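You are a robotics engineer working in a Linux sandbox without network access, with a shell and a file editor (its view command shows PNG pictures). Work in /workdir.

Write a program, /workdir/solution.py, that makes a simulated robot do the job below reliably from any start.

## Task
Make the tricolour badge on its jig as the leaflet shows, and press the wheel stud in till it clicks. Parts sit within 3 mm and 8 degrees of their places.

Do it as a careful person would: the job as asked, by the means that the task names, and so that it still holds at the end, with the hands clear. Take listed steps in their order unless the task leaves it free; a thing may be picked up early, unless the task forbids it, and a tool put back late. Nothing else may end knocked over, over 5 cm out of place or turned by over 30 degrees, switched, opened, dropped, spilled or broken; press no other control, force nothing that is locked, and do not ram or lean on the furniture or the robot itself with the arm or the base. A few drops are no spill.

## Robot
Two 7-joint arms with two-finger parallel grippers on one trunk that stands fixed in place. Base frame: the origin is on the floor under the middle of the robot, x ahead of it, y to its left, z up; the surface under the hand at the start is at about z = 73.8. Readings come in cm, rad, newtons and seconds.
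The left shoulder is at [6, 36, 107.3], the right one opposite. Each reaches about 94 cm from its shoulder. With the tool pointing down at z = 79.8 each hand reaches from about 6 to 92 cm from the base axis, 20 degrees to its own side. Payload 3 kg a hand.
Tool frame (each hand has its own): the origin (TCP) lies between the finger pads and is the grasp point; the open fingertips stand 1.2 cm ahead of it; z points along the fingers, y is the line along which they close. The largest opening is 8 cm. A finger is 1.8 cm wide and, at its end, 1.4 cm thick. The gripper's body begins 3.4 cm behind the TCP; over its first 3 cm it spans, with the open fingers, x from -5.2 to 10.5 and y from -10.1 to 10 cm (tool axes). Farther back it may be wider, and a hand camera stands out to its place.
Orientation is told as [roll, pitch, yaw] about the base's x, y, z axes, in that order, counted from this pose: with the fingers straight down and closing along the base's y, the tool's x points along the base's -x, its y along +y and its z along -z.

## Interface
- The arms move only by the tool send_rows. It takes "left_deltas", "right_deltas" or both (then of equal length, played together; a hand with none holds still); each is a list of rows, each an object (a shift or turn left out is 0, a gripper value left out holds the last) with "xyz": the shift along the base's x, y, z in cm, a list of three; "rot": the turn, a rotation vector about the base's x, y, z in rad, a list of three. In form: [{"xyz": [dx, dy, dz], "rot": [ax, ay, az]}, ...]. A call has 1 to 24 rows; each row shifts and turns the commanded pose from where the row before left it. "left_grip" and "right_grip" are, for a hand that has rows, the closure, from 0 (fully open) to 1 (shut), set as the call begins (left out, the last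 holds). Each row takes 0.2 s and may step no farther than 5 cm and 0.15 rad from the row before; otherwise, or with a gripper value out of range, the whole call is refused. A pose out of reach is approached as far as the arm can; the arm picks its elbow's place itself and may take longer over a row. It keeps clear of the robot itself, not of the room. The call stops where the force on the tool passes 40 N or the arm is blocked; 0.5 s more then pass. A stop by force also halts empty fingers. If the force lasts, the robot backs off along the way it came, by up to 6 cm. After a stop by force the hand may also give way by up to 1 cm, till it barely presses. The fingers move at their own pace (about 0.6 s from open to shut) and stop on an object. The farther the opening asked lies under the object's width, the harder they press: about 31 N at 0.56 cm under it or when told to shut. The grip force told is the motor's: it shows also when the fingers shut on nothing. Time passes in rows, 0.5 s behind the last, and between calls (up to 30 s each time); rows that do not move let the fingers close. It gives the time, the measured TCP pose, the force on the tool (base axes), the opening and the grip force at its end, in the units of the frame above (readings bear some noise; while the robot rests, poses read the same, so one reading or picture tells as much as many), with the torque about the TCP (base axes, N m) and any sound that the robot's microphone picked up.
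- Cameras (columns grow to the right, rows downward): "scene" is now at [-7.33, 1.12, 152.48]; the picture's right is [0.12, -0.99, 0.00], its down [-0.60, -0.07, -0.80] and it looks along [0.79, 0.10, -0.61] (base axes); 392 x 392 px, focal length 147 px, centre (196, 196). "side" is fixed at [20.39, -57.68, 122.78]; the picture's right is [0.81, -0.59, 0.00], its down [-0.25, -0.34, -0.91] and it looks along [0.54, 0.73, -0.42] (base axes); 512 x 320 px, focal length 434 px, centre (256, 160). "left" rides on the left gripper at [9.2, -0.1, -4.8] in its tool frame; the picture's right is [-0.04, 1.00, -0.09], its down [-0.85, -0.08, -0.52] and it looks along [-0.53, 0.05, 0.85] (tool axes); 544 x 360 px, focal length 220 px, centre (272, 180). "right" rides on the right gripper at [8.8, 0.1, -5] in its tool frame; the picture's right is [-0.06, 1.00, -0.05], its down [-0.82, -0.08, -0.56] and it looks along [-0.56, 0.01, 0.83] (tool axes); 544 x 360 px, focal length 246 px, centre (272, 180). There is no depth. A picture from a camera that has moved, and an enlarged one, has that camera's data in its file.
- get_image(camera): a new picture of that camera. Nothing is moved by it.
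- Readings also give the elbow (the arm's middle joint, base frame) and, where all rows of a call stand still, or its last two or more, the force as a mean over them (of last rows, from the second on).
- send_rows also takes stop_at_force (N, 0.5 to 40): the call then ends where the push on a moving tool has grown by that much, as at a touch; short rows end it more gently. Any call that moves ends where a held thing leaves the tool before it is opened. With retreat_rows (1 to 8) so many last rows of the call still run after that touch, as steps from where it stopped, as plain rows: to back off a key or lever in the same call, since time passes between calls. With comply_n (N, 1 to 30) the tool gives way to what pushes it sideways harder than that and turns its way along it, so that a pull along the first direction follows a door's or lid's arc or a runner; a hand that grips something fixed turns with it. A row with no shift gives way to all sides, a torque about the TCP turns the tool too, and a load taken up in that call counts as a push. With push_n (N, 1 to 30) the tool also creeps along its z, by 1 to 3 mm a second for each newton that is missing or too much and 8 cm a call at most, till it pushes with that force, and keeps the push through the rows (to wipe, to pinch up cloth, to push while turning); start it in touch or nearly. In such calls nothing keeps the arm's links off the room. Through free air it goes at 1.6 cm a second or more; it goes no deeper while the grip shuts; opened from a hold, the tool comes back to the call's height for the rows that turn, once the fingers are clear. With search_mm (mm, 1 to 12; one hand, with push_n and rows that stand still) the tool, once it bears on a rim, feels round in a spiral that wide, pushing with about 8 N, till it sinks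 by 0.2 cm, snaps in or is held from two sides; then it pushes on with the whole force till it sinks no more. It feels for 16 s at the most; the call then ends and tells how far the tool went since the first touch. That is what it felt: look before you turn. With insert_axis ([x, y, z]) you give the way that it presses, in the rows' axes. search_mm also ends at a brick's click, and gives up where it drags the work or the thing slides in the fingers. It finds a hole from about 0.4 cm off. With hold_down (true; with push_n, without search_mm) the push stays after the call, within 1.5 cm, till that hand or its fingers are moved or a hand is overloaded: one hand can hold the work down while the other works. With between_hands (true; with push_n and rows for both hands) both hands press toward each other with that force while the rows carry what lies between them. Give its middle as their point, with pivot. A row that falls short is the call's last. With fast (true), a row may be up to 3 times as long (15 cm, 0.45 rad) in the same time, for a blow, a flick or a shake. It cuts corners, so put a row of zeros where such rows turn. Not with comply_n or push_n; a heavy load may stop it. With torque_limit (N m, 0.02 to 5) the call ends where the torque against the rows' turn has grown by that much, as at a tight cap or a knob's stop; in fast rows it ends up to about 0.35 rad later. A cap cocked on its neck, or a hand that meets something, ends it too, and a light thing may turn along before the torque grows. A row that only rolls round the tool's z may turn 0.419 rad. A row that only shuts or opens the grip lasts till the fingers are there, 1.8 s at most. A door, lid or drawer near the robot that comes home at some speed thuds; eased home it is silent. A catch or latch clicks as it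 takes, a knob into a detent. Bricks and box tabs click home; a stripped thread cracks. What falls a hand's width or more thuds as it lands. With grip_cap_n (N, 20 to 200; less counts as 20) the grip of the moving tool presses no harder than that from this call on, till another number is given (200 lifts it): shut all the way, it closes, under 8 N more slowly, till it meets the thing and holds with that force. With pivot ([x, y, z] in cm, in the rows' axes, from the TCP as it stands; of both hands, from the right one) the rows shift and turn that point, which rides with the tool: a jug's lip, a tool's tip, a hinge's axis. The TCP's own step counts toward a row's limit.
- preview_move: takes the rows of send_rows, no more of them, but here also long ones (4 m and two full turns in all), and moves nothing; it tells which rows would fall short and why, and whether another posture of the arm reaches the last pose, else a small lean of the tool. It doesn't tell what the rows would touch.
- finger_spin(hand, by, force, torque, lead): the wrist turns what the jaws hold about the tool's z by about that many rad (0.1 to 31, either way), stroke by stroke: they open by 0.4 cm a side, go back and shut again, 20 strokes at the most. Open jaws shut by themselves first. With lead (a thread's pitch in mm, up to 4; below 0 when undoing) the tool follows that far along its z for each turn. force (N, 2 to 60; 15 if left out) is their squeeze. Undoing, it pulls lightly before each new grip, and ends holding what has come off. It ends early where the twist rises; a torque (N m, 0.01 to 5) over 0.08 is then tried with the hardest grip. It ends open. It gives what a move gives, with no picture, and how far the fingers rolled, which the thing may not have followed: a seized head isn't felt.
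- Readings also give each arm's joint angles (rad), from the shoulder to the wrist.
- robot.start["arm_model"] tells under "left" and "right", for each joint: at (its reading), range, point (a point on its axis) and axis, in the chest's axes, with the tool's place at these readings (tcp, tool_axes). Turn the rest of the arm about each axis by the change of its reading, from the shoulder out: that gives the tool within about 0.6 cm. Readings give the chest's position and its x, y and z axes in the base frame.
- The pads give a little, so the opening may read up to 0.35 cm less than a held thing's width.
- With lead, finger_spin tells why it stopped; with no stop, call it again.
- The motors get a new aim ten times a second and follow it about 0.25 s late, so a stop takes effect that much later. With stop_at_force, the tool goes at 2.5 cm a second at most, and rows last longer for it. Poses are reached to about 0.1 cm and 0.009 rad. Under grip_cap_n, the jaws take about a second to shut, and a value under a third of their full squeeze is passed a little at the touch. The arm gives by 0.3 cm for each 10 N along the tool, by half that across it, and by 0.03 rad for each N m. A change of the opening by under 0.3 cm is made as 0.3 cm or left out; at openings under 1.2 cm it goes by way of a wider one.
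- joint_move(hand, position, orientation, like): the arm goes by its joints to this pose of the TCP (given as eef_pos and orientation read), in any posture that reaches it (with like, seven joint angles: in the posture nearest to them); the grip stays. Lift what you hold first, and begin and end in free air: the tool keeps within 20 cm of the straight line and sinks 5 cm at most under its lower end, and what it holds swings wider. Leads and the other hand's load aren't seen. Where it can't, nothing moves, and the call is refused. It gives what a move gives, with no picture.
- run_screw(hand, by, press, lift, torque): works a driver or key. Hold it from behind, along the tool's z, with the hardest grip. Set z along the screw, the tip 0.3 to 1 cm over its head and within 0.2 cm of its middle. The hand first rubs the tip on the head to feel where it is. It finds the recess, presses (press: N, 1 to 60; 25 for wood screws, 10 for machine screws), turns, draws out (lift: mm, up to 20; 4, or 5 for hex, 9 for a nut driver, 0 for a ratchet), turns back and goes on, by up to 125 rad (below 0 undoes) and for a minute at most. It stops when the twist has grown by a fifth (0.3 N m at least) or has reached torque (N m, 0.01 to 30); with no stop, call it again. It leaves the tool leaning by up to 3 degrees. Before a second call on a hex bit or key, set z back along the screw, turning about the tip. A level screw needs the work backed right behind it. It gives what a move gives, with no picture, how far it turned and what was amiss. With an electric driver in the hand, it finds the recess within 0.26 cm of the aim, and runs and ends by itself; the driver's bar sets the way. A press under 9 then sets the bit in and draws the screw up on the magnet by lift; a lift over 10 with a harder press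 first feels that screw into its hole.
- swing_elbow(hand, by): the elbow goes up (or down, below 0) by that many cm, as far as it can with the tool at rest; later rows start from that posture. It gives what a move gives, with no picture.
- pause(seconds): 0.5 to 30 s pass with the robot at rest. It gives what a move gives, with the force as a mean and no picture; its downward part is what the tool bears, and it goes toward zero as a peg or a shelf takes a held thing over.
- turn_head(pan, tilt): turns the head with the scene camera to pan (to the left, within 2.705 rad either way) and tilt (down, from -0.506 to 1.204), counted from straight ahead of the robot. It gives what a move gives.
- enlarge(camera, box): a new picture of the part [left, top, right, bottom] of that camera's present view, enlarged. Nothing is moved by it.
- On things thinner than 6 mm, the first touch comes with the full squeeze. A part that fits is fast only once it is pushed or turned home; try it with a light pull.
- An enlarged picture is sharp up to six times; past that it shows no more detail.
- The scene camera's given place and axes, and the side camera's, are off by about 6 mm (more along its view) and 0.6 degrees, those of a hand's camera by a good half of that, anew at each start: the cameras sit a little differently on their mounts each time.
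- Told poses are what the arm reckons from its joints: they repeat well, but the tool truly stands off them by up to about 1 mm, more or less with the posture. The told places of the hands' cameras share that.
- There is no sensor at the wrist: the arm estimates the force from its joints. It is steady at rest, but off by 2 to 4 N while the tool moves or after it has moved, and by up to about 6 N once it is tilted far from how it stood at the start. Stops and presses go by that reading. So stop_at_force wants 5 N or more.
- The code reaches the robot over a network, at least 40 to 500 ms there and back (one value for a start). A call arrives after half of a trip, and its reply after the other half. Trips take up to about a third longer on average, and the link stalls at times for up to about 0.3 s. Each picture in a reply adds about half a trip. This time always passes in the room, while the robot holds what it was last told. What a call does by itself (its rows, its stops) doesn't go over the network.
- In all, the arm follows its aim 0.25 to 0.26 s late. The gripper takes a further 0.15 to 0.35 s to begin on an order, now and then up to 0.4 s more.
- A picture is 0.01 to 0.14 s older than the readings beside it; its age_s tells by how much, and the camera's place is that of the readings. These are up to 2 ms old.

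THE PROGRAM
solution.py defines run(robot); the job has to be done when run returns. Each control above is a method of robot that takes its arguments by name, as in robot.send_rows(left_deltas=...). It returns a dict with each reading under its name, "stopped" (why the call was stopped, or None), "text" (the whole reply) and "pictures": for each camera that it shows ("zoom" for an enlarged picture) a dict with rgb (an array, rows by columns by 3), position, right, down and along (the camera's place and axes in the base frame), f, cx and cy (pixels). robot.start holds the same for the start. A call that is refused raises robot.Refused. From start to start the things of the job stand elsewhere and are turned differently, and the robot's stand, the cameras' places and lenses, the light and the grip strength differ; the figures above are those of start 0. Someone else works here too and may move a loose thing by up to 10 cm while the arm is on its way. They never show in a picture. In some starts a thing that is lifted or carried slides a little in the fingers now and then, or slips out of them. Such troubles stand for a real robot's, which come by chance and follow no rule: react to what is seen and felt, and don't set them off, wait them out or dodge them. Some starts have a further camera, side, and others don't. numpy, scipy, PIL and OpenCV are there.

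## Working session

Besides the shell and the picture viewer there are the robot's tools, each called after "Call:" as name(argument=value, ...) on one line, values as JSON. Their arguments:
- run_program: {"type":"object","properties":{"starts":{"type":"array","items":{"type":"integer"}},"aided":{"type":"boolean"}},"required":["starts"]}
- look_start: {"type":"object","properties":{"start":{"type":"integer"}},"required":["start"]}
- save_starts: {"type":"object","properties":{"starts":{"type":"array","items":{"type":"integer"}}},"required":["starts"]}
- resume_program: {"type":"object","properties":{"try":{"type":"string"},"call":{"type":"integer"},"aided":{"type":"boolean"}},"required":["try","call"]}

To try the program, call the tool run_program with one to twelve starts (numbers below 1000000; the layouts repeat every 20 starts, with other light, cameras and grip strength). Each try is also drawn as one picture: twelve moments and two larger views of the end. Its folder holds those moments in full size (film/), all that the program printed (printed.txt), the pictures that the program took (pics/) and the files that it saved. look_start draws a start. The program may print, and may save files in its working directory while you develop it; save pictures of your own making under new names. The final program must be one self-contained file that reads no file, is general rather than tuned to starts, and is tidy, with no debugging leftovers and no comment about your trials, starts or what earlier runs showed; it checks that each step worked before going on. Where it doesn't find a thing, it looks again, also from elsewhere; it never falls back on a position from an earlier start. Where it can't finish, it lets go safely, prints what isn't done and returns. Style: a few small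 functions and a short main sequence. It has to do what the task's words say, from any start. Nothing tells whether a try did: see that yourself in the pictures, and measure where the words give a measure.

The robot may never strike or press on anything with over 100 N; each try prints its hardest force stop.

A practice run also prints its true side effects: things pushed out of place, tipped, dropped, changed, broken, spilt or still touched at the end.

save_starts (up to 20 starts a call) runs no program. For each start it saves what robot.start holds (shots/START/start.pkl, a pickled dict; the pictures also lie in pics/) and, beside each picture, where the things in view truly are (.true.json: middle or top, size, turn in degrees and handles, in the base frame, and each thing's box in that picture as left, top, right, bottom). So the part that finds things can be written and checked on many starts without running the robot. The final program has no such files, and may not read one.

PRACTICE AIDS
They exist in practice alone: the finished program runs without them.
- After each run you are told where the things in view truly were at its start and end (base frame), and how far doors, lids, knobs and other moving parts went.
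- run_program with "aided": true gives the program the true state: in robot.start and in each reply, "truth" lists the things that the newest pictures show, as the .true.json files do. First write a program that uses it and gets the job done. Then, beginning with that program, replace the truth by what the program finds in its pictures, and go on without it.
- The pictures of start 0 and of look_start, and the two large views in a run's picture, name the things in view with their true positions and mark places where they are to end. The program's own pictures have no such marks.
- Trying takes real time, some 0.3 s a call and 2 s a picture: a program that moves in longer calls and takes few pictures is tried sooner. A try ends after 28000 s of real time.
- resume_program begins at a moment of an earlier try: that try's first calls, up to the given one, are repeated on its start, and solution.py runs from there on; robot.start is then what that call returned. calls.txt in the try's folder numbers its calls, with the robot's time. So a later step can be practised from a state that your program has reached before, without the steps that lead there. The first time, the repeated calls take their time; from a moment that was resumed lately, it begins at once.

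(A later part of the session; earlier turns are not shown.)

Call:
run_program(starts=[85,86,87,88,89,91,92,93,95,96,97,98])

```text
start 85: the program ran to its end; ended at 497 s after 345 calls; force stops 0; side effects: none; picture: runs/032_start85/film.png
truly, at the start (base frame, cm): badge back middle [71.9, 15.3, 74.9], turned -101.0 degrees; badge tail middle [57.6, 25.4, 75.2], turned -92.0 degrees; badge tail middle [58.6, 15.8, 75.2], turned -87.0 degrees; badge tail middle [58.5, 20.7, 75.2], turned -86.0 degrees; pleated fan middle [52.2, -11.5, 75.4], turned -110.0 degrees; pleated fan middle [59.0, -11.5, 75.4], turned -120.0 degrees; pleated fan middle [65.8, -11.5, 75.4], turned -113.0 degrees; large rosette middle [52.8, -24.7, 74.9], turned 97.0 degrees; small rosette middle [62.2, -27.4, 73.9], turned -177.0 degrees; wheel stud middle [68.4, -23.2, 75.3], turned 127.0 degrees; tail board middle [62.6, 20.9, 74.1], turned -87.0 degrees; badge jig middle [62.2, 2.9, 75.4], turned -89.0 degrees; badge leaflet middle [89.4, 5.4, 86.5], turned -89.0 degrees; rosette board middle [59.2, -16.3, 75.1], turned -90.0 degrees; flag middle [70.0, 55.9, 75.1], its own corners [[67.1, 48.3, 73.7], [64.2, 58.0, 73.3], [64.8, 64.6, 73.3], [79.6, 52.4, 73.4]], 36% lying open; white t-shirt middle [65.2, -53.3, 77.1], its own corners (two of the hem, then the upper outer ends) [[65.3, -47.1, 73.8], [65.6, -53.4, 73.8], [55.7, -57.1, 73.7], [73.1, -48.5, 73.7]], the middle of its top edge [64.7, -62.3, 74.0], 19% lying open
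truly, at the end (base frame, cm): badge back middle [66.7, 2.9, 77.1], turned -89.0 degrees; badge tail middle [59.8, 5.9, 77.1], turned -104.0 degrees; badge tail middle [59.2, 2.8, 77.1], turned -90.0 degrees; badge tail middle [59.9, -0.2, 77.1], turned -76.0 degrees; pleated fan middle [66.1, 5.0, 77.8], turned 32.0 degrees; pleated fan middle [69.7, 2.9, 77.8], turned -89.0 degrees; pleated fan middle [66.1, 0.8, 77.8], turned 151.0 degrees; large rosette middle [67.3, 2.9, 78.2], turned 102.0 degrees; small rosette middle [67.3, 2.9, 78.9], turned 178.0 degrees; wheel stud middle [67.3, 2.9, 78.7], turned -131.0 degrees; white t-shirt middle [65.2, -53.3, 77.1], its own corners (two of the hem, then the upper outer ends) [[65.3, -47.1, 73.8], [65.6, -53.4, 73.8], [55.7, -57.1, 73.7], [73.1, -48.5, 73.7]], the middle of its top edge [64.7, -62.3, 74.0], 19% lying open; laundry tray middle [64.6, -53.2, 76.0], turned -91.0 degrees; tail board middle [62.6, 20.9, 74.1], turned -87.0 degrees; rosette board middle [59.2, -16.3, 75.1], turned -90.0 degrees; flag middle [70.0, 55.9, 75.1], its own corners [[67.1, 48.3, 73.7], [64.2, 58.0, 73.3], [64.8, 64.6, 73.3], [79.6, 52.4, 73.4]], 36% lying open
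The badge is made and its stud has clicked in.

start 86: the program ran to its end; ended at 622 s after 418 calls; force stops 0; side effects: none; picture: runs/032_start86/film.png
truly, at the start (base frame, cm): badge back middle [74.8, 22.0, 75.9], turned 77.0 degrees; badge tail middle [63.6, 16.1, 75.9], turned -78.0 degrees; badge tail middle [65.1, 11.6, 75.9], turned 85.0 degrees; badge tail middle [62.3, 21.3, 75.9], turned 105.0 degrees; pleated fan middle [64.1, -17.5, 76.1], turned -102.0 degrees; pleated fan middle [70.7, -18.9, 76.1], turned -137.0 degrees; pleated fan middle [77.4, -20.2, 76.1], turned -102.0 degrees; large rosette middle [76.7, -33.9, 75.4], turned -167.0 degrees; small rosette middle [65.7, -26.0, 75.6], turned 165.0 degrees; wheel stud middle [82.2, -20.2, 75.1], turned 37.0 degrees; tail board middle [67.9, 17.0, 74.8], turned -78.0 degrees; rosette board middle [69.9, -23.6, 75.8], turned -102.0 degrees; badge jig middle [69.0, -4.1, 76.1], turned -107.0 degrees
truly, at the end (base frame, cm): badge back middle [73.3, -5.4, 77.7], turned -107.0 degrees; badge tail middle [67.6, -0.5, 77.8], turned -121.0 degrees; badge tail middle [66.1, -3.2, 77.8], turned -107.0 degrees; badge tail middle [65.8, -6.3, 77.8], turned -93.0 degrees; pleated fan middle [72.1, -7.3, 78.5], turned 132.0 degrees; pleated fan middle [73.4, -3.3, 78.5], turned 13.0 degrees; pleated fan middle [76.2, -6.3, 78.5], turned -105.0 degrees; large rosette middle [73.9, -5.6, 78.9], turned -165.0 degrees; small rosette middle [73.9, -5.6, 79.6], turned 166.0 degrees; wheel stud middle [73.9, -5.6, 79.4], turned -114.0 degrees; rosette board middle [69.9, -23.5, 75.8], turned -101.0 degrees
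The badge is made and its stud has clicked in.

start 87: the program ran to its end; ended at 829 s after 407 calls; force stops 0; side effects: none; picture: runs/032_start87/film.png
truly, at the start (base frame, cm): badge back middle [74.2, 24.4, 76.3], turned 96.0 degrees; badge tail middle [60.8, 23.9, 76.7], turned 68.0 degrees; badge tail middle [60.2, 19.2, 76.7], turned 64.0 degrees; badge tail middle [59.8, 14.0, 76.7], turned -94.0 degrees; pleated fan middle [49.8, -18.1, 76.9], turned -83.0 degrees; pleated fan middle [56.5, -17.2, 76.9], turned -83.0 degrees; pleated fan middle [63.1, -16.0, 76.9], turned -29.0 degrees; large rosette middle [48.4, -28.0, 76.5], turned 23.0 degrees; small rosette middle [58.5, -30.4, 76.3], turned -145.0 degrees; wheel stud middle [69.5, -26.1, 76.9], turned 24.0 degrees; tail board middle [64.4, 18.5, 75.7], turned -99.0 degrees; rosette board middle [57.3, -21.9, 76.6], turned -83.0 degrees; badge jig middle [63.1, -0.2, 76.9], turned -95.0 degrees; badge leaflet middle [87.8, -13.1, 88.0], turned -91.0 degrees; white t-shirt middle [60.8, -57.0, 78.6], its own corners (two of the hem, then the upper outer ends) [[61.4, -50.8, 75.3], [61.2, -57.2, 75.3], [51.0, -59.9, 75.3], [69.0, -53.0, 75.3]], the middle of its top edge [59.5, -66.0, 75.5], 19% lying open; laundry tray middle [60.2, -56.8, 77.5], turned -96.0 degrees
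truly, at the end (base frame, cm): badge back middle [67.7, -0.6, 78.6], turned -96.0 degrees; badge tail middle [61.1, 3.0, 78.7], turned -109.0 degrees; badge tail middle [60.2, 0.1, 78.7], turned -96.0 degrees; badge tail middle [60.5, -3.0, 78.7], turned -81.0 degrees; pleated fan middle [66.9, -2.6, 79.3], turned 142.0 degrees; pleated fan middle [70.7, -0.9, 79.3], turned -96.0 degrees; pleated fan middle [67.4, 1.6, 79.3], turned 22.0 degrees; large rosette middle [68.4, -0.7, 79.7], turned 20.0 degrees; small rosette middle [68.3, -0.7, 80.4], turned -136.0 degrees; wheel stud middle [68.3, -0.7, 80.2], turned -10.0 degrees; white t-shirt middle [60.8, -57.0, 78.6], its own corners (two of the hem, then the upper outer ends) [[61.4, -50.8, 75.3], [61.2, -57.2, 75.3], [51.0, -59.9, 75.3], [69.0, -53.0, 75.3]], the middle of its top edge [59.5, -66.0, 75.5], 19% lying open; rosette board middle [57.3, -21.9, 76.6], turned -83.0 degrees; laundry tray middle [60.2, -56.8, 77.5], turned -96.0 degrees; tail board middle [64.4, 18.5, 75.7], turned -99.0 degrees
The badge is made and its stud has clicked in.

start 88: the program ran to its end; ended at 1126 s after 523 calls; force stops 0; side effects: none; picture: runs/032_start88/film.png
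truly, at the start (base frame, cm): badge back middle [83.3, 22.0, 74.6], turned 93.0 degrees; badge tail middle [63.9, 27.1, 75.8], turned -102.0 degrees; badge tail middle [65.8, 36.2, 75.8], turned -106.0 degrees; badge tail middle [65.2, 31.3, 75.8], turned -98.0 degrees; pleated fan middle [65.6, -5.4, 76.0], turned -105.0 degrees; pleated fan middle [72.1, -7.1, 76.0], turned -105.0 degrees; pleated fan middle [78.7, -8.9, 76.0], turned -105.0 degrees; large rosette middle [61.0, -12.4, 75.5], turned -110.0 degrees; small rosette middle [72.1, -19.1, 75.5], turned -37.0 degrees; wheel stud middle [86.5, -6.6, 74.7], turned -110.0 degrees; rosette board middle [71.1, -11.8, 75.7], turned -105.0 degrees; tail board middle [69.0, 30.3, 74.7], turned -104.0 degrees; white t-shirt middle [77.7, -45.4, 77.7], its own corners (two of the hem, then the upper outer ends) [[77.4, -39.2, 74.4], [78.1, -45.5, 74.4], [68.4, -49.7, 74.3], [85.2, -40.2, 74.3]], the middle of its top edge [77.7, -54.5, 74.6], 19% lying open; badge jig middle [73.4, 10.1, 76.0], turned -105.0 degrees; laundry tray middle [77.1, -45.3, 76.6], turned -88.0 degrees
truly, at the end (base frame, cm): badge back middle [77.8, 8.9, 77.7], turned -105.0 degrees; badge tail middle [72.0, 13.6, 77.7], turned -119.0 degrees; badge tail middle [70.6, 10.9, 77.7], turned -105.0 degrees; badge tail middle [70.4, 7.8, 77.7], turned -91.0 degrees; pleated fan middle [80.7, 8.1, 78.4], turned -106.0 degrees; pleated fan middle [76.7, 7.0, 78.4], turned 136.0 degrees; pleated fan middle [77.7, 11.0, 78.4], turned 13.0 degrees; large rosette middle [78.4, 8.7, 78.8], turned -113.0 degrees; small rosette middle [78.4, 8.7, 79.5], turned -1.0 degrees; wheel stud middle [78.4, 8.7, 79.3], turned -39.0 degrees; tail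 board middle [69.0, 30.3, 74.7], turned -104.0 degrees; white t-shirt middle [77.7, -45.4, 77.7], its own corners (two of the hem, then the upper outer ends) [[77.4, -39.2, 74.4], [78.1, -45.5, 74.4], [68.4, -49.7, 74.3], [85.2, -40.2, 74.3]], the middle of its top edge [77.7, -54.5, 74.6], 19% lying open
The badge is made and its stud has clicked in.

start 89: the program ran to its end; ended at 897 s after 483 calls; force stops 0; side effects: none; picture: runs/032_start89/film.png
truly, at the start (base frame, cm): badge back middle [80.3, 10.7, 76.2], turned 58.0 degrees; badge tail middle [69.9, 17.7, 76.5], turned -95.0 degrees; badge tail middle [69.8, 22.6, 76.5], turned 102.0 degrees; badge tail middle [69.0, 13.2, 76.5], turned 71.0 degrees; pleated fan middle [62.2, -15.1, 76.7], turned -102.0 degrees; pleated fan middle [68.9, -16.4, 76.7], turned -66.0 degrees; pleated fan middle [75.5, -17.9, 76.7], turned -102.0 degrees; large rosette middle [58.7, -30.2, 75.3], turned -122.0 degrees; small rosette middle [68.4, -26.2, 76.5], turned -102.0 degrees; wheel stud middle [75.1, -25.1, 76.6], turned -166.0 degrees; rosette board middle [68.0, -21.2, 76.4], turned -102.0 degrees; badge jig middle [69.8, -1.8, 76.7], turned -96.0 degrees; tail board middle [74.2, 17.3, 75.4], turned -95.0 degrees; white t-shirt middle [69.3, -58.1, 78.4], its own corners (two of the hem, then the upper outer ends) [[69.9, -52.0, 75.1], [69.7, -58.3, 75.1], [59.6, -61.1, 75.0], [77.5, -54.1, 75.0]], the middle of its top edge [68.1, -67.1, 75.3], 19% lying open
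truly, at the end (base frame, cm): badge back middle [74.4, -2.2, 78.3], turned -96.0 degrees; badge tail middle [67.7, 1.5, 78.4], turned -109.0 degrees; badge tail middle [66.8, -1.5, 78.4], turned -96.0 degrees; badge tail middle [67.2, -4.6, 78.4], turned -81.0 degrees; pleated fan middle [74.0, -0.1, 79.1], turned 24.0 degrees; pleated fan middle [77.4, -2.6, 79.1], turned -95.0 degrees; pleated fan middle [73.6, -4.2, 79.1], turned 143.0 degrees; large rosette middle [75.1, -2.3, 79.5], turned -123.0 degrees; small rosette middle [75.0, -2.3, 80.2], turned -102.0 degrees; wheel stud middle [75.0, -2.3, 80.0], turned -160.0 degrees; white t-shirt middle [69.3, -58.1, 78.4], its own corners (two of the hem, then the upper outer ends) [[69.9, -52.0, 75.1], [69.7, -58.3, 75.1], [59.6, -61.1, 75.0], [77.5, -54.1, 75.0]], the middle of its top edge [68.1, -67.1, 75.3], 19% lying open; laundry tray middle [68.7, -58.0, 77.3], turned -96.0 degrees; rosette board middle [68.1, -21.2, 76.4], turned -102.0 degrees
The badge is made and its stud has clicked in.

start 91: the program ran to its end; ended at 667 s after 387 calls; force stops 0; side effects: none; picture: runs/032_start91/film.png
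truly, at the start (base frame, cm): badge back middle [77.4, 21.8, 76.0], turned 174.0 degrees; badge tail middle [60.3, 15.2, 76.7], turned 84.0 degrees; badge tail middle [60.0, 20.0, 76.7], turned -92.0 degrees; badge tail middle [59.9, 24.9, 76.7], turned -107.0 degrees; pleated fan middle [57.0, -12.9, 76.9], turned -69.0 degrees; pleated fan middle [63.8, -12.8, 76.9], turned -63.0 degrees; pleated fan middle [70.6, -12.7, 76.9], turned -89.0 degrees; large rosette middle [52.0, -28.2, 75.5], turned 167.0 degrees; small rosette middle [68.2, -23.3, 76.4], turned -45.0 degrees; wheel stud middle [74.0, -19.8, 76.9], turned -14.0 degrees; tail board middle [64.7, 20.1, 75.7], turned -88.0 degrees; rosette board middle [64.1, -17.6, 76.6], turned -89.0 degrees; badge jig middle [63.1, 1.0, 76.9], turned -94.0 degrees; badge leaflet middle [91.8, 6.2, 88.0], turned -98.0 degrees
truly, at the end (base frame, cm): badge back middle [67.7, 0.7, 78.6], turned -94.0 degrees; badge tail middle [61.1, 4.3, 78.7], turned -108.0 degrees; badge tail middle [60.2, 1.2, 78.7], turned -94.0 degrees; badge tail middle [60.6, -1.8, 78.7], turned -80.0 degrees; pleated fan middle [67.3, 2.8, 79.3], turned 26.0 degrees; pleated fan middle [70.7, 0.5, 79.3], turned -94.0 degrees; pleated fan middle [67.0, -1.3, 79.3], turned 145.0 degrees; large rosette middle [68.4, 0.6, 79.8], turned 163.0 degrees; small rosette middle [68.4, 0.6, 80.5], turned -47.0 degrees; wheel stud middle [68.3, 0.7, 80.2], turned -52.0 degrees; white t-shirt middle [64.5, -55.3, 78.7], its own corners (two of the hem, then the upper outer ends) [[64.8, -49.1, 75.3], [64.8, -55.4, 75.3], [54.8, -58.6, 75.3], [72.5, -50.9, 75.3]], the middle of its top edge [63.5, -64.3, 75.5], 19% lying open; laundry tray middle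 [63.9, -55.1, 77.5], turned -94.0 degrees; tail board middle [64.7, 20.1, 75.7], turned -88.0 degrees; rosette board middle [64.0, -17.6, 76.6], turned -89.0 degrees
The badge is made and its stud has clicked in.

start 92: the program ran to its end; ended at 646 s after 401 calls; force stops 0; side effects: none; picture: runs/032_start92/film.png
truly, at the start (base frame, cm): badge back middle [73.0, 26.9, 74.9], turned 84.0 degrees; badge tail middle [58.4, 21.1, 75.5], turned 93.0 degrees; badge tail middle [58.5, 16.0, 75.2], turned 63.0 degrees; badge tail middle [58.4, 26.1, 75.5], turned -88.0 degrees; pleated fan middle [55.5, -11.7, 75.7], turned -91.0 degrees; pleated fan middle [62.3, -11.8, 75.7], turned -91.0 degrees; pleated fan middle [69.1, -12.0, 75.7], turned -91.0 degrees; large rosette middle [56.1, -21.3, 75.5], turned 143.0 degrees; small rosette middle [62.2, -24.8, 75.1], turned 109.0 degrees; wheel stud middle [62.8, -18.4, 75.7], turned -164.0 degrees; rosette board middle [62.4, -16.6, 75.4], turned -91.0 degrees; tail board middle [62.9, 21.4, 74.5], turned -88.0 degrees; badge jig middle [62.9, 4.2, 75.7], turned -95.0 degrees; white t-shirt middle [63.4, -52.1, 77.4], its own corners (two of the hem, then the upper outer ends) [[63.9, -45.9, 74.1], [63.8, -52.3, 74.1], [53.7, -55.3, 74.1], [71.6, -47.9, 74.1]], the middle of its top edge [62.4, -61.1, 74.3], 19% lying open; badge leaflet middle [88.8, -3.9, 86.8], turned -86.0 degrees; laundry tray middle [62.8, -52.0, 76.3], turned -95.0 degrees
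truly, at the end (base frame, cm): badge back middle [67.4, 3.8, 77.4], turned -95.0 degrees; badge tail middle [60.8, 7.4, 77.5], turned -108.0 degrees; badge tail middle [59.9, 4.4, 77.5], turned -95.0 degrees; badge tail middle [60.3, 1.4, 77.5], turned -81.0 degrees; pleated fan middle [67.0, 5.9, 78.1], turned 26.0 degrees; pleated fan middle [70.4, 3.5, 78.1], turned -95.0 degrees; pleated fan middle [66.6, 1.8, 78.1], turned 143.0 degrees; large rosette middle [68.0, 3.8, 78.5], turned 146.0 degrees; small rosette middle [68.0, 3.7, 79.2], turned 113.0 degrees; wheel stud middle [68.1, 3.7, 79.0], turned 120.0 degrees; white t-shirt middle [63.4, -52.1, 77.4], its own corners (two of the hem, then the upper outer ends) [[63.9, -45.9, 74.1], [63.8, -52.3, 74.1], [53.7, -55.3, 74.1], [71.6, -47.9, 74.1]], the middle of its top edge [62.4, -61.1, 74.3], 19% lying open; laundry tray middle [62.8, -52.0, 76.3], turned -95.0 degrees; tail board middle [62.9, 21.4, 74.5], turned -88.0 degrees; rosette board middle [62.4, -16.6, 75.4], turned -91.0 degrees
The badge is made and its stud has clicked in.

start 93: the program ran to its end; ended at 720 s after 397 calls; force stops 0; side effects: none; picture: runs/032_start93/film.png
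truly, at the start (base frame, cm): badge back middle [72.6, 35.2, 74.8], turned -167.0 degrees; badge tail middle [63.8, 30.1, 75.5], turned 108.0 degrees; badge tail middle [65.1, 20.9, 75.5], turned -81.0 degrees; badge tail middle [64.8, 25.6, 75.5], turned -69.0 degrees; pleated fan middle [61.6, -6.0, 75.7], turned -91.0 degrees; pleated fan middle [68.4, -6.2, 75.7], turned -75.0 degrees; pleated fan middle [75.1, -6.1, 75.7], turned -20.0 degrees; large rosette middle [58.3, -14.6, 75.2], turned 114.0 degrees; small rosette middle [72.7, -19.1, 75.0], turned -51.0 degrees; wheel stud middle [80.7, -17.8, 74.7], turned 64.0 degrees; tail board middle [68.6, 26.3, 74.4], turned -81.0 degrees; badge jig middle [70.1, 8.5, 75.7], turned -87.0 degrees; rosette board middle [68.5, -11.0, 75.4], turned -91.0 degrees
truly, at the end (base frame, cm): badge back middle [74.6, 8.6, 77.3], turned -86.0 degrees; badge tail middle [67.6, 11.3, 77.4], turned -102.0 degrees; badge tail middle [67.1, 8.2, 77.4], turned -88.0 degrees; badge tail middle [67.9, 5.2, 77.4], turned -73.0 degrees; pleated fan middle [74.3, 6.5, 78.1], turned 154.0 degrees; pleated fan middle [77.7, 8.8, 78.1], turned -87.0 degrees; pleated fan middle [74.0, 10.6, 78.1], turned 34.0 degrees; large rosette middle [75.3, 8.6, 78.5], turned 117.0 degrees; small rosette middle [75.3, 8.6, 79.2], turned -81.0 degrees; wheel stud middle [75.3, 8.7, 79.0], turned -174.0 degrees; white t-shirt middle [74.1, -48.3, 77.4], its own corners (two of the hem, then the upper outer ends) [[74.1, -42.1, 74.1], [74.5, -48.4, 74.1], [64.6, -52.1, 74.0], [81.9, -43.5, 74.0]], the middle of its top edge [73.6, -57.3, 74.3], 19% lying open; tail board middle [68.6, 26.3, 74.4], turned -81.0 degrees; laundry tray middle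 [73.5, -48.2, 76.3], turned -91.0 degrees
The badge is made and its stud has clicked in.

start 95: the program ran to its end; ended at 671 s after 419 calls; force stops 0; side effects: none; picture: runs/032_start95/film.png
truly, at the start (base frame, cm): badge back middle [83.1, 20.4, 74.0], turned 154.0 degrees; badge tail middle [66.3, 27.3, 75.2], turned 70.0 degrees; badge tail middle [64.2, 22.3, 75.2], turned -104.0 degrees; badge tail middle [68.5, 31.7, 75.2], turned -108.0 degrees; pleated fan middle [64.6, -11.4, 75.4], turned -96.0 degrees; pleated fan middle [71.4, -12.2, 75.4], turned -96.0 degrees; pleated fan middle [78.2, -12.9, 75.4], turned -83.0 degrees; large rosette middle [64.3, -21.0, 75.3], turned -170.0 degrees; small rosette middle [74.4, -15.8, 74.8], turned 124.0 degrees; wheel stud middle [62.3, -24.7, 74.5], turned 180.0 degrees; tail board middle [70.4, 25.2, 74.2], turned -113.0 degrees; rosette board middle [71.0, -17.0, 75.1], turned -97.0 degrees; badge jig middle [72.1, 3.7, 75.4], turned -96.0 degrees; white t-shirt middle [74.1, -50.9, 77.2], its own corners (two of the hem, then the upper outer ends) [[74.2, -44.6, 73.8], [74.5, -51.0, 73.8], [64.6, -54.5, 73.8], [82.0, -46.2, 73.8]], the middle of its top edge [73.6, -59.9, 74.0], 19% lying open; laundry tray middle [73.5, -50.7, 76.0], turned -91.0 degrees
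truly, at the end (base frame, cm): badge back middle [76.7, 3.2, 77.1], turned -96.0 degrees; badge tail middle [70.1, 7.0, 77.2], turned -110.0 degrees; badge tail middle [69.1, 4.0, 77.2], turned -97.0 degrees; badge tail middle [69.4, 0.9, 77.2], turned -82.0 degrees; pleated fan middle [79.7, 2.8, 77.8], turned -96.0 degrees; pleated fan middle [75.9, 1.1, 77.8], turned 145.0 degrees; pleated fan middle [76.3, 5.3, 77.8], turned 24.0 degrees; large rosette middle [77.3, 3.0, 78.3], turned -173.0 degrees; small rosette middle [77.3, 3.0, 79.0], turned 110.0 degrees; wheel stud middle [77.3, 3.1, 78.7], turned -113.0 degrees; white t-shirt middle [74.1, -50.9, 77.2], its own corners (two of the hem, then the upper outer ends) [[74.2, -44.6, 73.8], [74.5, -51.0, 73.8], [64.6, -54.5, 73.8], [82.0, -46.2, 73.8]], the middle of its top edge [73.6, -59.9, 74.0], 19% lying open
The badge is made and its stud has clicked in.

start 96: the program ran to its end; ended at 713 s after 387 calls; force stops 0; side effects: none; picture: runs/032_start96/film.png
truly, at the start (base frame, cm): badge back middle [64.8, 25.8, 75.6], turned 153.0 degrees; badge tail middle [53.3, 21.2, 75.9], turned -107.0 degrees; badge tail middle [53.0, 17.0, 75.9], turned -88.0 degrees; badge tail middle [53.5, 26.1, 75.9], turned 82.0 degrees; pleated fan middle [52.9, -13.2, 76.1], turned -94.0 degrees; pleated fan middle [59.6, -13.6, 76.1], turned -96.0 degrees; pleated fan middle [66.4, -14.1, 76.1], turned -94.0 degrees; large rosette middle [53.0, -22.8, 75.9], turned -92.0 degrees; small rosette middle [60.6, -23.3, 75.9], turned -94.0 degrees; wheel stud middle [71.7, -21.5, 74.8], turned -94.0 degrees; rosette board middle [59.5, -18.4, 75.8], turned -94.0 degrees; tail board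 middle [57.7, 21.1, 74.9], turned -96.0 degrees; badge jig middle [62.7, 1.5, 76.1], turned -94.0 degrees; badge leaflet middle [85.8, 7.6, 87.2], turned -91.0 degrees; white t-shirt middle [67.5, -54.5, 77.8], its own corners (two of the hem, then the upper outer ends) [[67.2, -48.3, 74.5], [67.9, -54.6, 74.5], [58.2, -58.8, 74.5], [75.1, -49.4, 74.5]], the middle of its top edge [67.4, -63.6, 74.7], 19% lying open; laundry tray middle [66.9, -54.4, 76.7], turned -88.0 degrees
truly, at the end (base frame, cm): badge back middle [67.2, 1.2, 77.8], turned -93.0 degrees; badge tail middle [60.5, 4.7, 77.9], turned -109.0 degrees; badge tail middle [59.7, 1.6, 77.9], turned -94.0 degrees; badge tail middle [60.2, -1.4, 77.9], turned -81.0 degrees; pleated fan middle [66.7, 3.3, 78.5], turned 28.0 degrees; pleated fan middle [70.2, 1.0, 78.5], turned -92.0 degrees; pleated fan middle [66.5, -0.9, 78.5], turned 147.0 degrees; large rosette middle [67.8, 1.1, 78.9], turned -93.0 degrees; small rosette middle [67.9, 1.1, 79.6], turned -91.0 degrees; wheel stud middle [67.9, 1.1, 79.4], turned -114.0 degrees; tail board middle [57.7, 21.1, 74.9], turned -96.0 degrees; white t-shirt middle [67.5, -54.5, 77.8], its own corners (two of the hem, then the upper outer ends) [[67.2, -48.3, 74.5], [67.9, -54.6, 74.5], [58.2, -58.8, 74.5], [75.1, -49.4, 74.5]], the middle of its top edge [67.4, -63.6, 74.7], 19% lying open; flag middle [66.7, 54.7, 75.8], its own corners [[64.1, 47.1, 74.4], [60.7, 56.6, 74.1], [61.0, 63.1, 74.1], [76.4, 51.7, 74.1]], 36% lying open; rosette board middle [59.5, -18.4, 75.8], turned -93.0 degrees; laundry tray middle [66.9, -54.4, 76.7], turned -88.0 degrees
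The badge is made and its stud has clicked in.

start 97: the program ran to its end; ended at 535 s after 346 calls; force stops 0; side effects: none; picture: runs/032_start97/film.png
truly, at the start (base frame, cm): badge back middle [79.0, 23.7, 75.8], turned -137.0 degrees; badge tail middle [60.2, 21.2, 76.7], turned -85.0 degrees; badge tail middle [60.7, 26.0, 76.7], turned -94.0 degrees; badge tail middle [62.5, 30.6, 76.7], turned -121.0 degrees; pleated fan middle [57.7, -6.5, 76.9], turned -108.0 degrees; pleated fan middle [64.2, -8.6, 76.9], turned -108.0 degrees; pleated fan middle [70.7, -10.7, 76.9], turned -108.0 degrees; large rosette middle [52.9, -21.0, 75.9], turned -60.0 degrees; small rosette middle [60.3, -19.7, 76.4], turned -67.0 degrees; wheel stud middle [70.1, -23.3, 76.9], turned 98.0 degrees; rosette board middle [62.9, -13.2, 76.6], turned -108.0 degrees; tail board middle [65.3, 25.1, 75.7], turned -105.0 degrees; badge jig middle [68.7, 6.5, 76.9], turned -98.0 degrees; badge leaflet middle [94.2, 0.4, 88.0], turned -98.0 degrees; white t-shirt middle [65.7, -49.6, 78.7], its own corners (two of the hem, then the upper outer ends) [[66.3, -43.4, 75.3], [66.1, -49.7, 75.3], [56.0, -52.6, 75.3], [74.0, -45.5, 75.3]], the middle of its top edge [64.5, -58.6, 75.5], 19% lying open; laundry tray middle [65.2, -49.4, 77.5], turned -95.0 degrees
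truly, at the end (base frame, cm): badge back middle [73.2, 5.8, 78.6], turned -98.0 degrees; badge tail middle [66.8, 9.9, 78.7], turned -113.0 degrees; badge tail middle [65.7, 7.0, 78.7], turned -98.0 degrees; badge tail middle [65.9, 3.8, 78.7], turned -84.0 degrees; pleated fan middle [72.8, 8.0, 79.3], turned 23.0 degrees; pleated fan middle [76.1, 5.4, 79.3], turned -97.0 degrees; pleated fan middle [72.3, 3.9, 79.3], turned 142.0 degrees; large rosette middle [73.8, 5.7, 79.8], turned -32.0 degrees; small rosette middle [73.8, 5.7, 80.5], turned -67.0 degrees; wheel stud middle [73.8, 5.7, 80.2], turned -121.0 degrees; white t-shirt middle [65.7, -49.6, 78.7], its own corners (two of the hem, then the upper outer ends) [[66.3, -43.4, 75.3], [66.1, -49.7, 75.3], [56.0, -52.6, 75.3], [74.0, -45.5, 75.3]], the middle of its top edge [64.5, -58.6, 75.5], 19% lying open; laundry tray middle [65.2, -49.4, 77.5], turned -95.0 degrees; tail board middle [65.3, 25.1, 75.7], turned -105.0 degrees
The badge is made and its stud has clicked in.

start 98: the program ran to its end; ended at 634 s after 368 calls; force stops 0; side effects: none; picture: runs/032_start98/film.png
truly, at the start (base frame, cm): badge back middle [65.5, 25.8, 75.7], turned 22.0 degrees; badge tail middle [55.6, 14.4, 75.7], turned -80.0 degrees; badge tail middle [53.3, 24.0, 75.7], turned 87.0 degrees; badge tail middle [55.1, 19.6, 75.7], turned -81.0 degrees; pleated fan middle [53.8, -12.8, 75.9], turned -92.0 degrees; pleated fan middle [60.6, -13.0, 75.9], turned -92.0 degrees; pleated fan middle [67.4, -13.2, 75.9], turned -92.0 degrees; large rosette middle [48.9, -23.1, 74.9], turned -94.0 degrees; small rosette middle [56.6, -21.2, 75.4], turned 59.0 degrees; wheel stud middle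 [53.7, -28.9, 74.5], turned 56.0 degrees; rosette board middle [60.7, -17.8, 75.6], turned -92.0 degrees; tail board middle [58.8, 20.6, 74.6], turned -76.0 degrees; badge jig middle [59.5, 0.8, 75.9], turned -89.0 degrees; white t-shirt middle [66.0, -55.2, 77.6], its own corners (two of the hem, then the upper outer ends) [[65.8, -49.0, 74.2], [66.4, -55.3, 74.2], [56.7, -59.3, 74.2], [73.7, -50.1, 74.2]], the middle of its top edge [65.9, -64.3, 74.4], 19% lying open; badge leaflet middle [85.3, -6.1, 87.0], turned -85.0 degrees; laundry tray middle [65.4, -55.1, 76.5], turned -89.0 degrees
truly, at the end (base frame, cm): badge back middle [64.1, 0.8, 77.5], turned -88.0 degrees; badge tail middle [57.1, 3.7, 77.6], turned -103.0 degrees; badge tail middle [56.6, 0.7, 77.6], turned -89.0 degrees; badge tail middle [57.3, -2.3, 77.6], turned -74.0 degrees; pleated fan middle [63.4, 2.9, 78.3], turned 33.0 degrees; pleated fan middle [67.1, 1.0, 78.3], turned -87.0 degrees; pleated fan middle [63.6, -1.3, 78.3], turned 153.0 degrees; large rosette middle [64.7, 0.8, 78.7], turned -90.0 degrees; small rosette middle [64.8, 0.8, 79.4], turned 58.0 degrees; wheel stud middle [64.7, 0.9, 79.1], turned 147.0 degrees; white t-shirt middle [66.0, -55.2, 77.6], its own corners (two of the hem, then the upper outer ends) [[65.8, -49.0, 74.2], [66.4, -55.3, 74.2], [56.7, -59.3, 74.2], [73.7, -50.1, 74.2]], the middle of its top edge [65.9, -64.3, 74.4], 19% lying open; tail board middle [58.8, 20.6, 74.6], turned -76.0 degrees; flag middle [66.5, 54.1, 75.6], its own corners [[63.8, 46.4, 74.2], [60.5, 56.0, 73.8], [60.8, 62.6, 73.8], [76.1, 51.0, 73.9]], 36% lying open; laundry tray middle [65.4, -55.1, 76.5], turned -89.0 degrees; rosette board middle [60.5, -17.8, 75.6],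 turned -91.0 degrees
The badge is made and its stud has clicked in.
```

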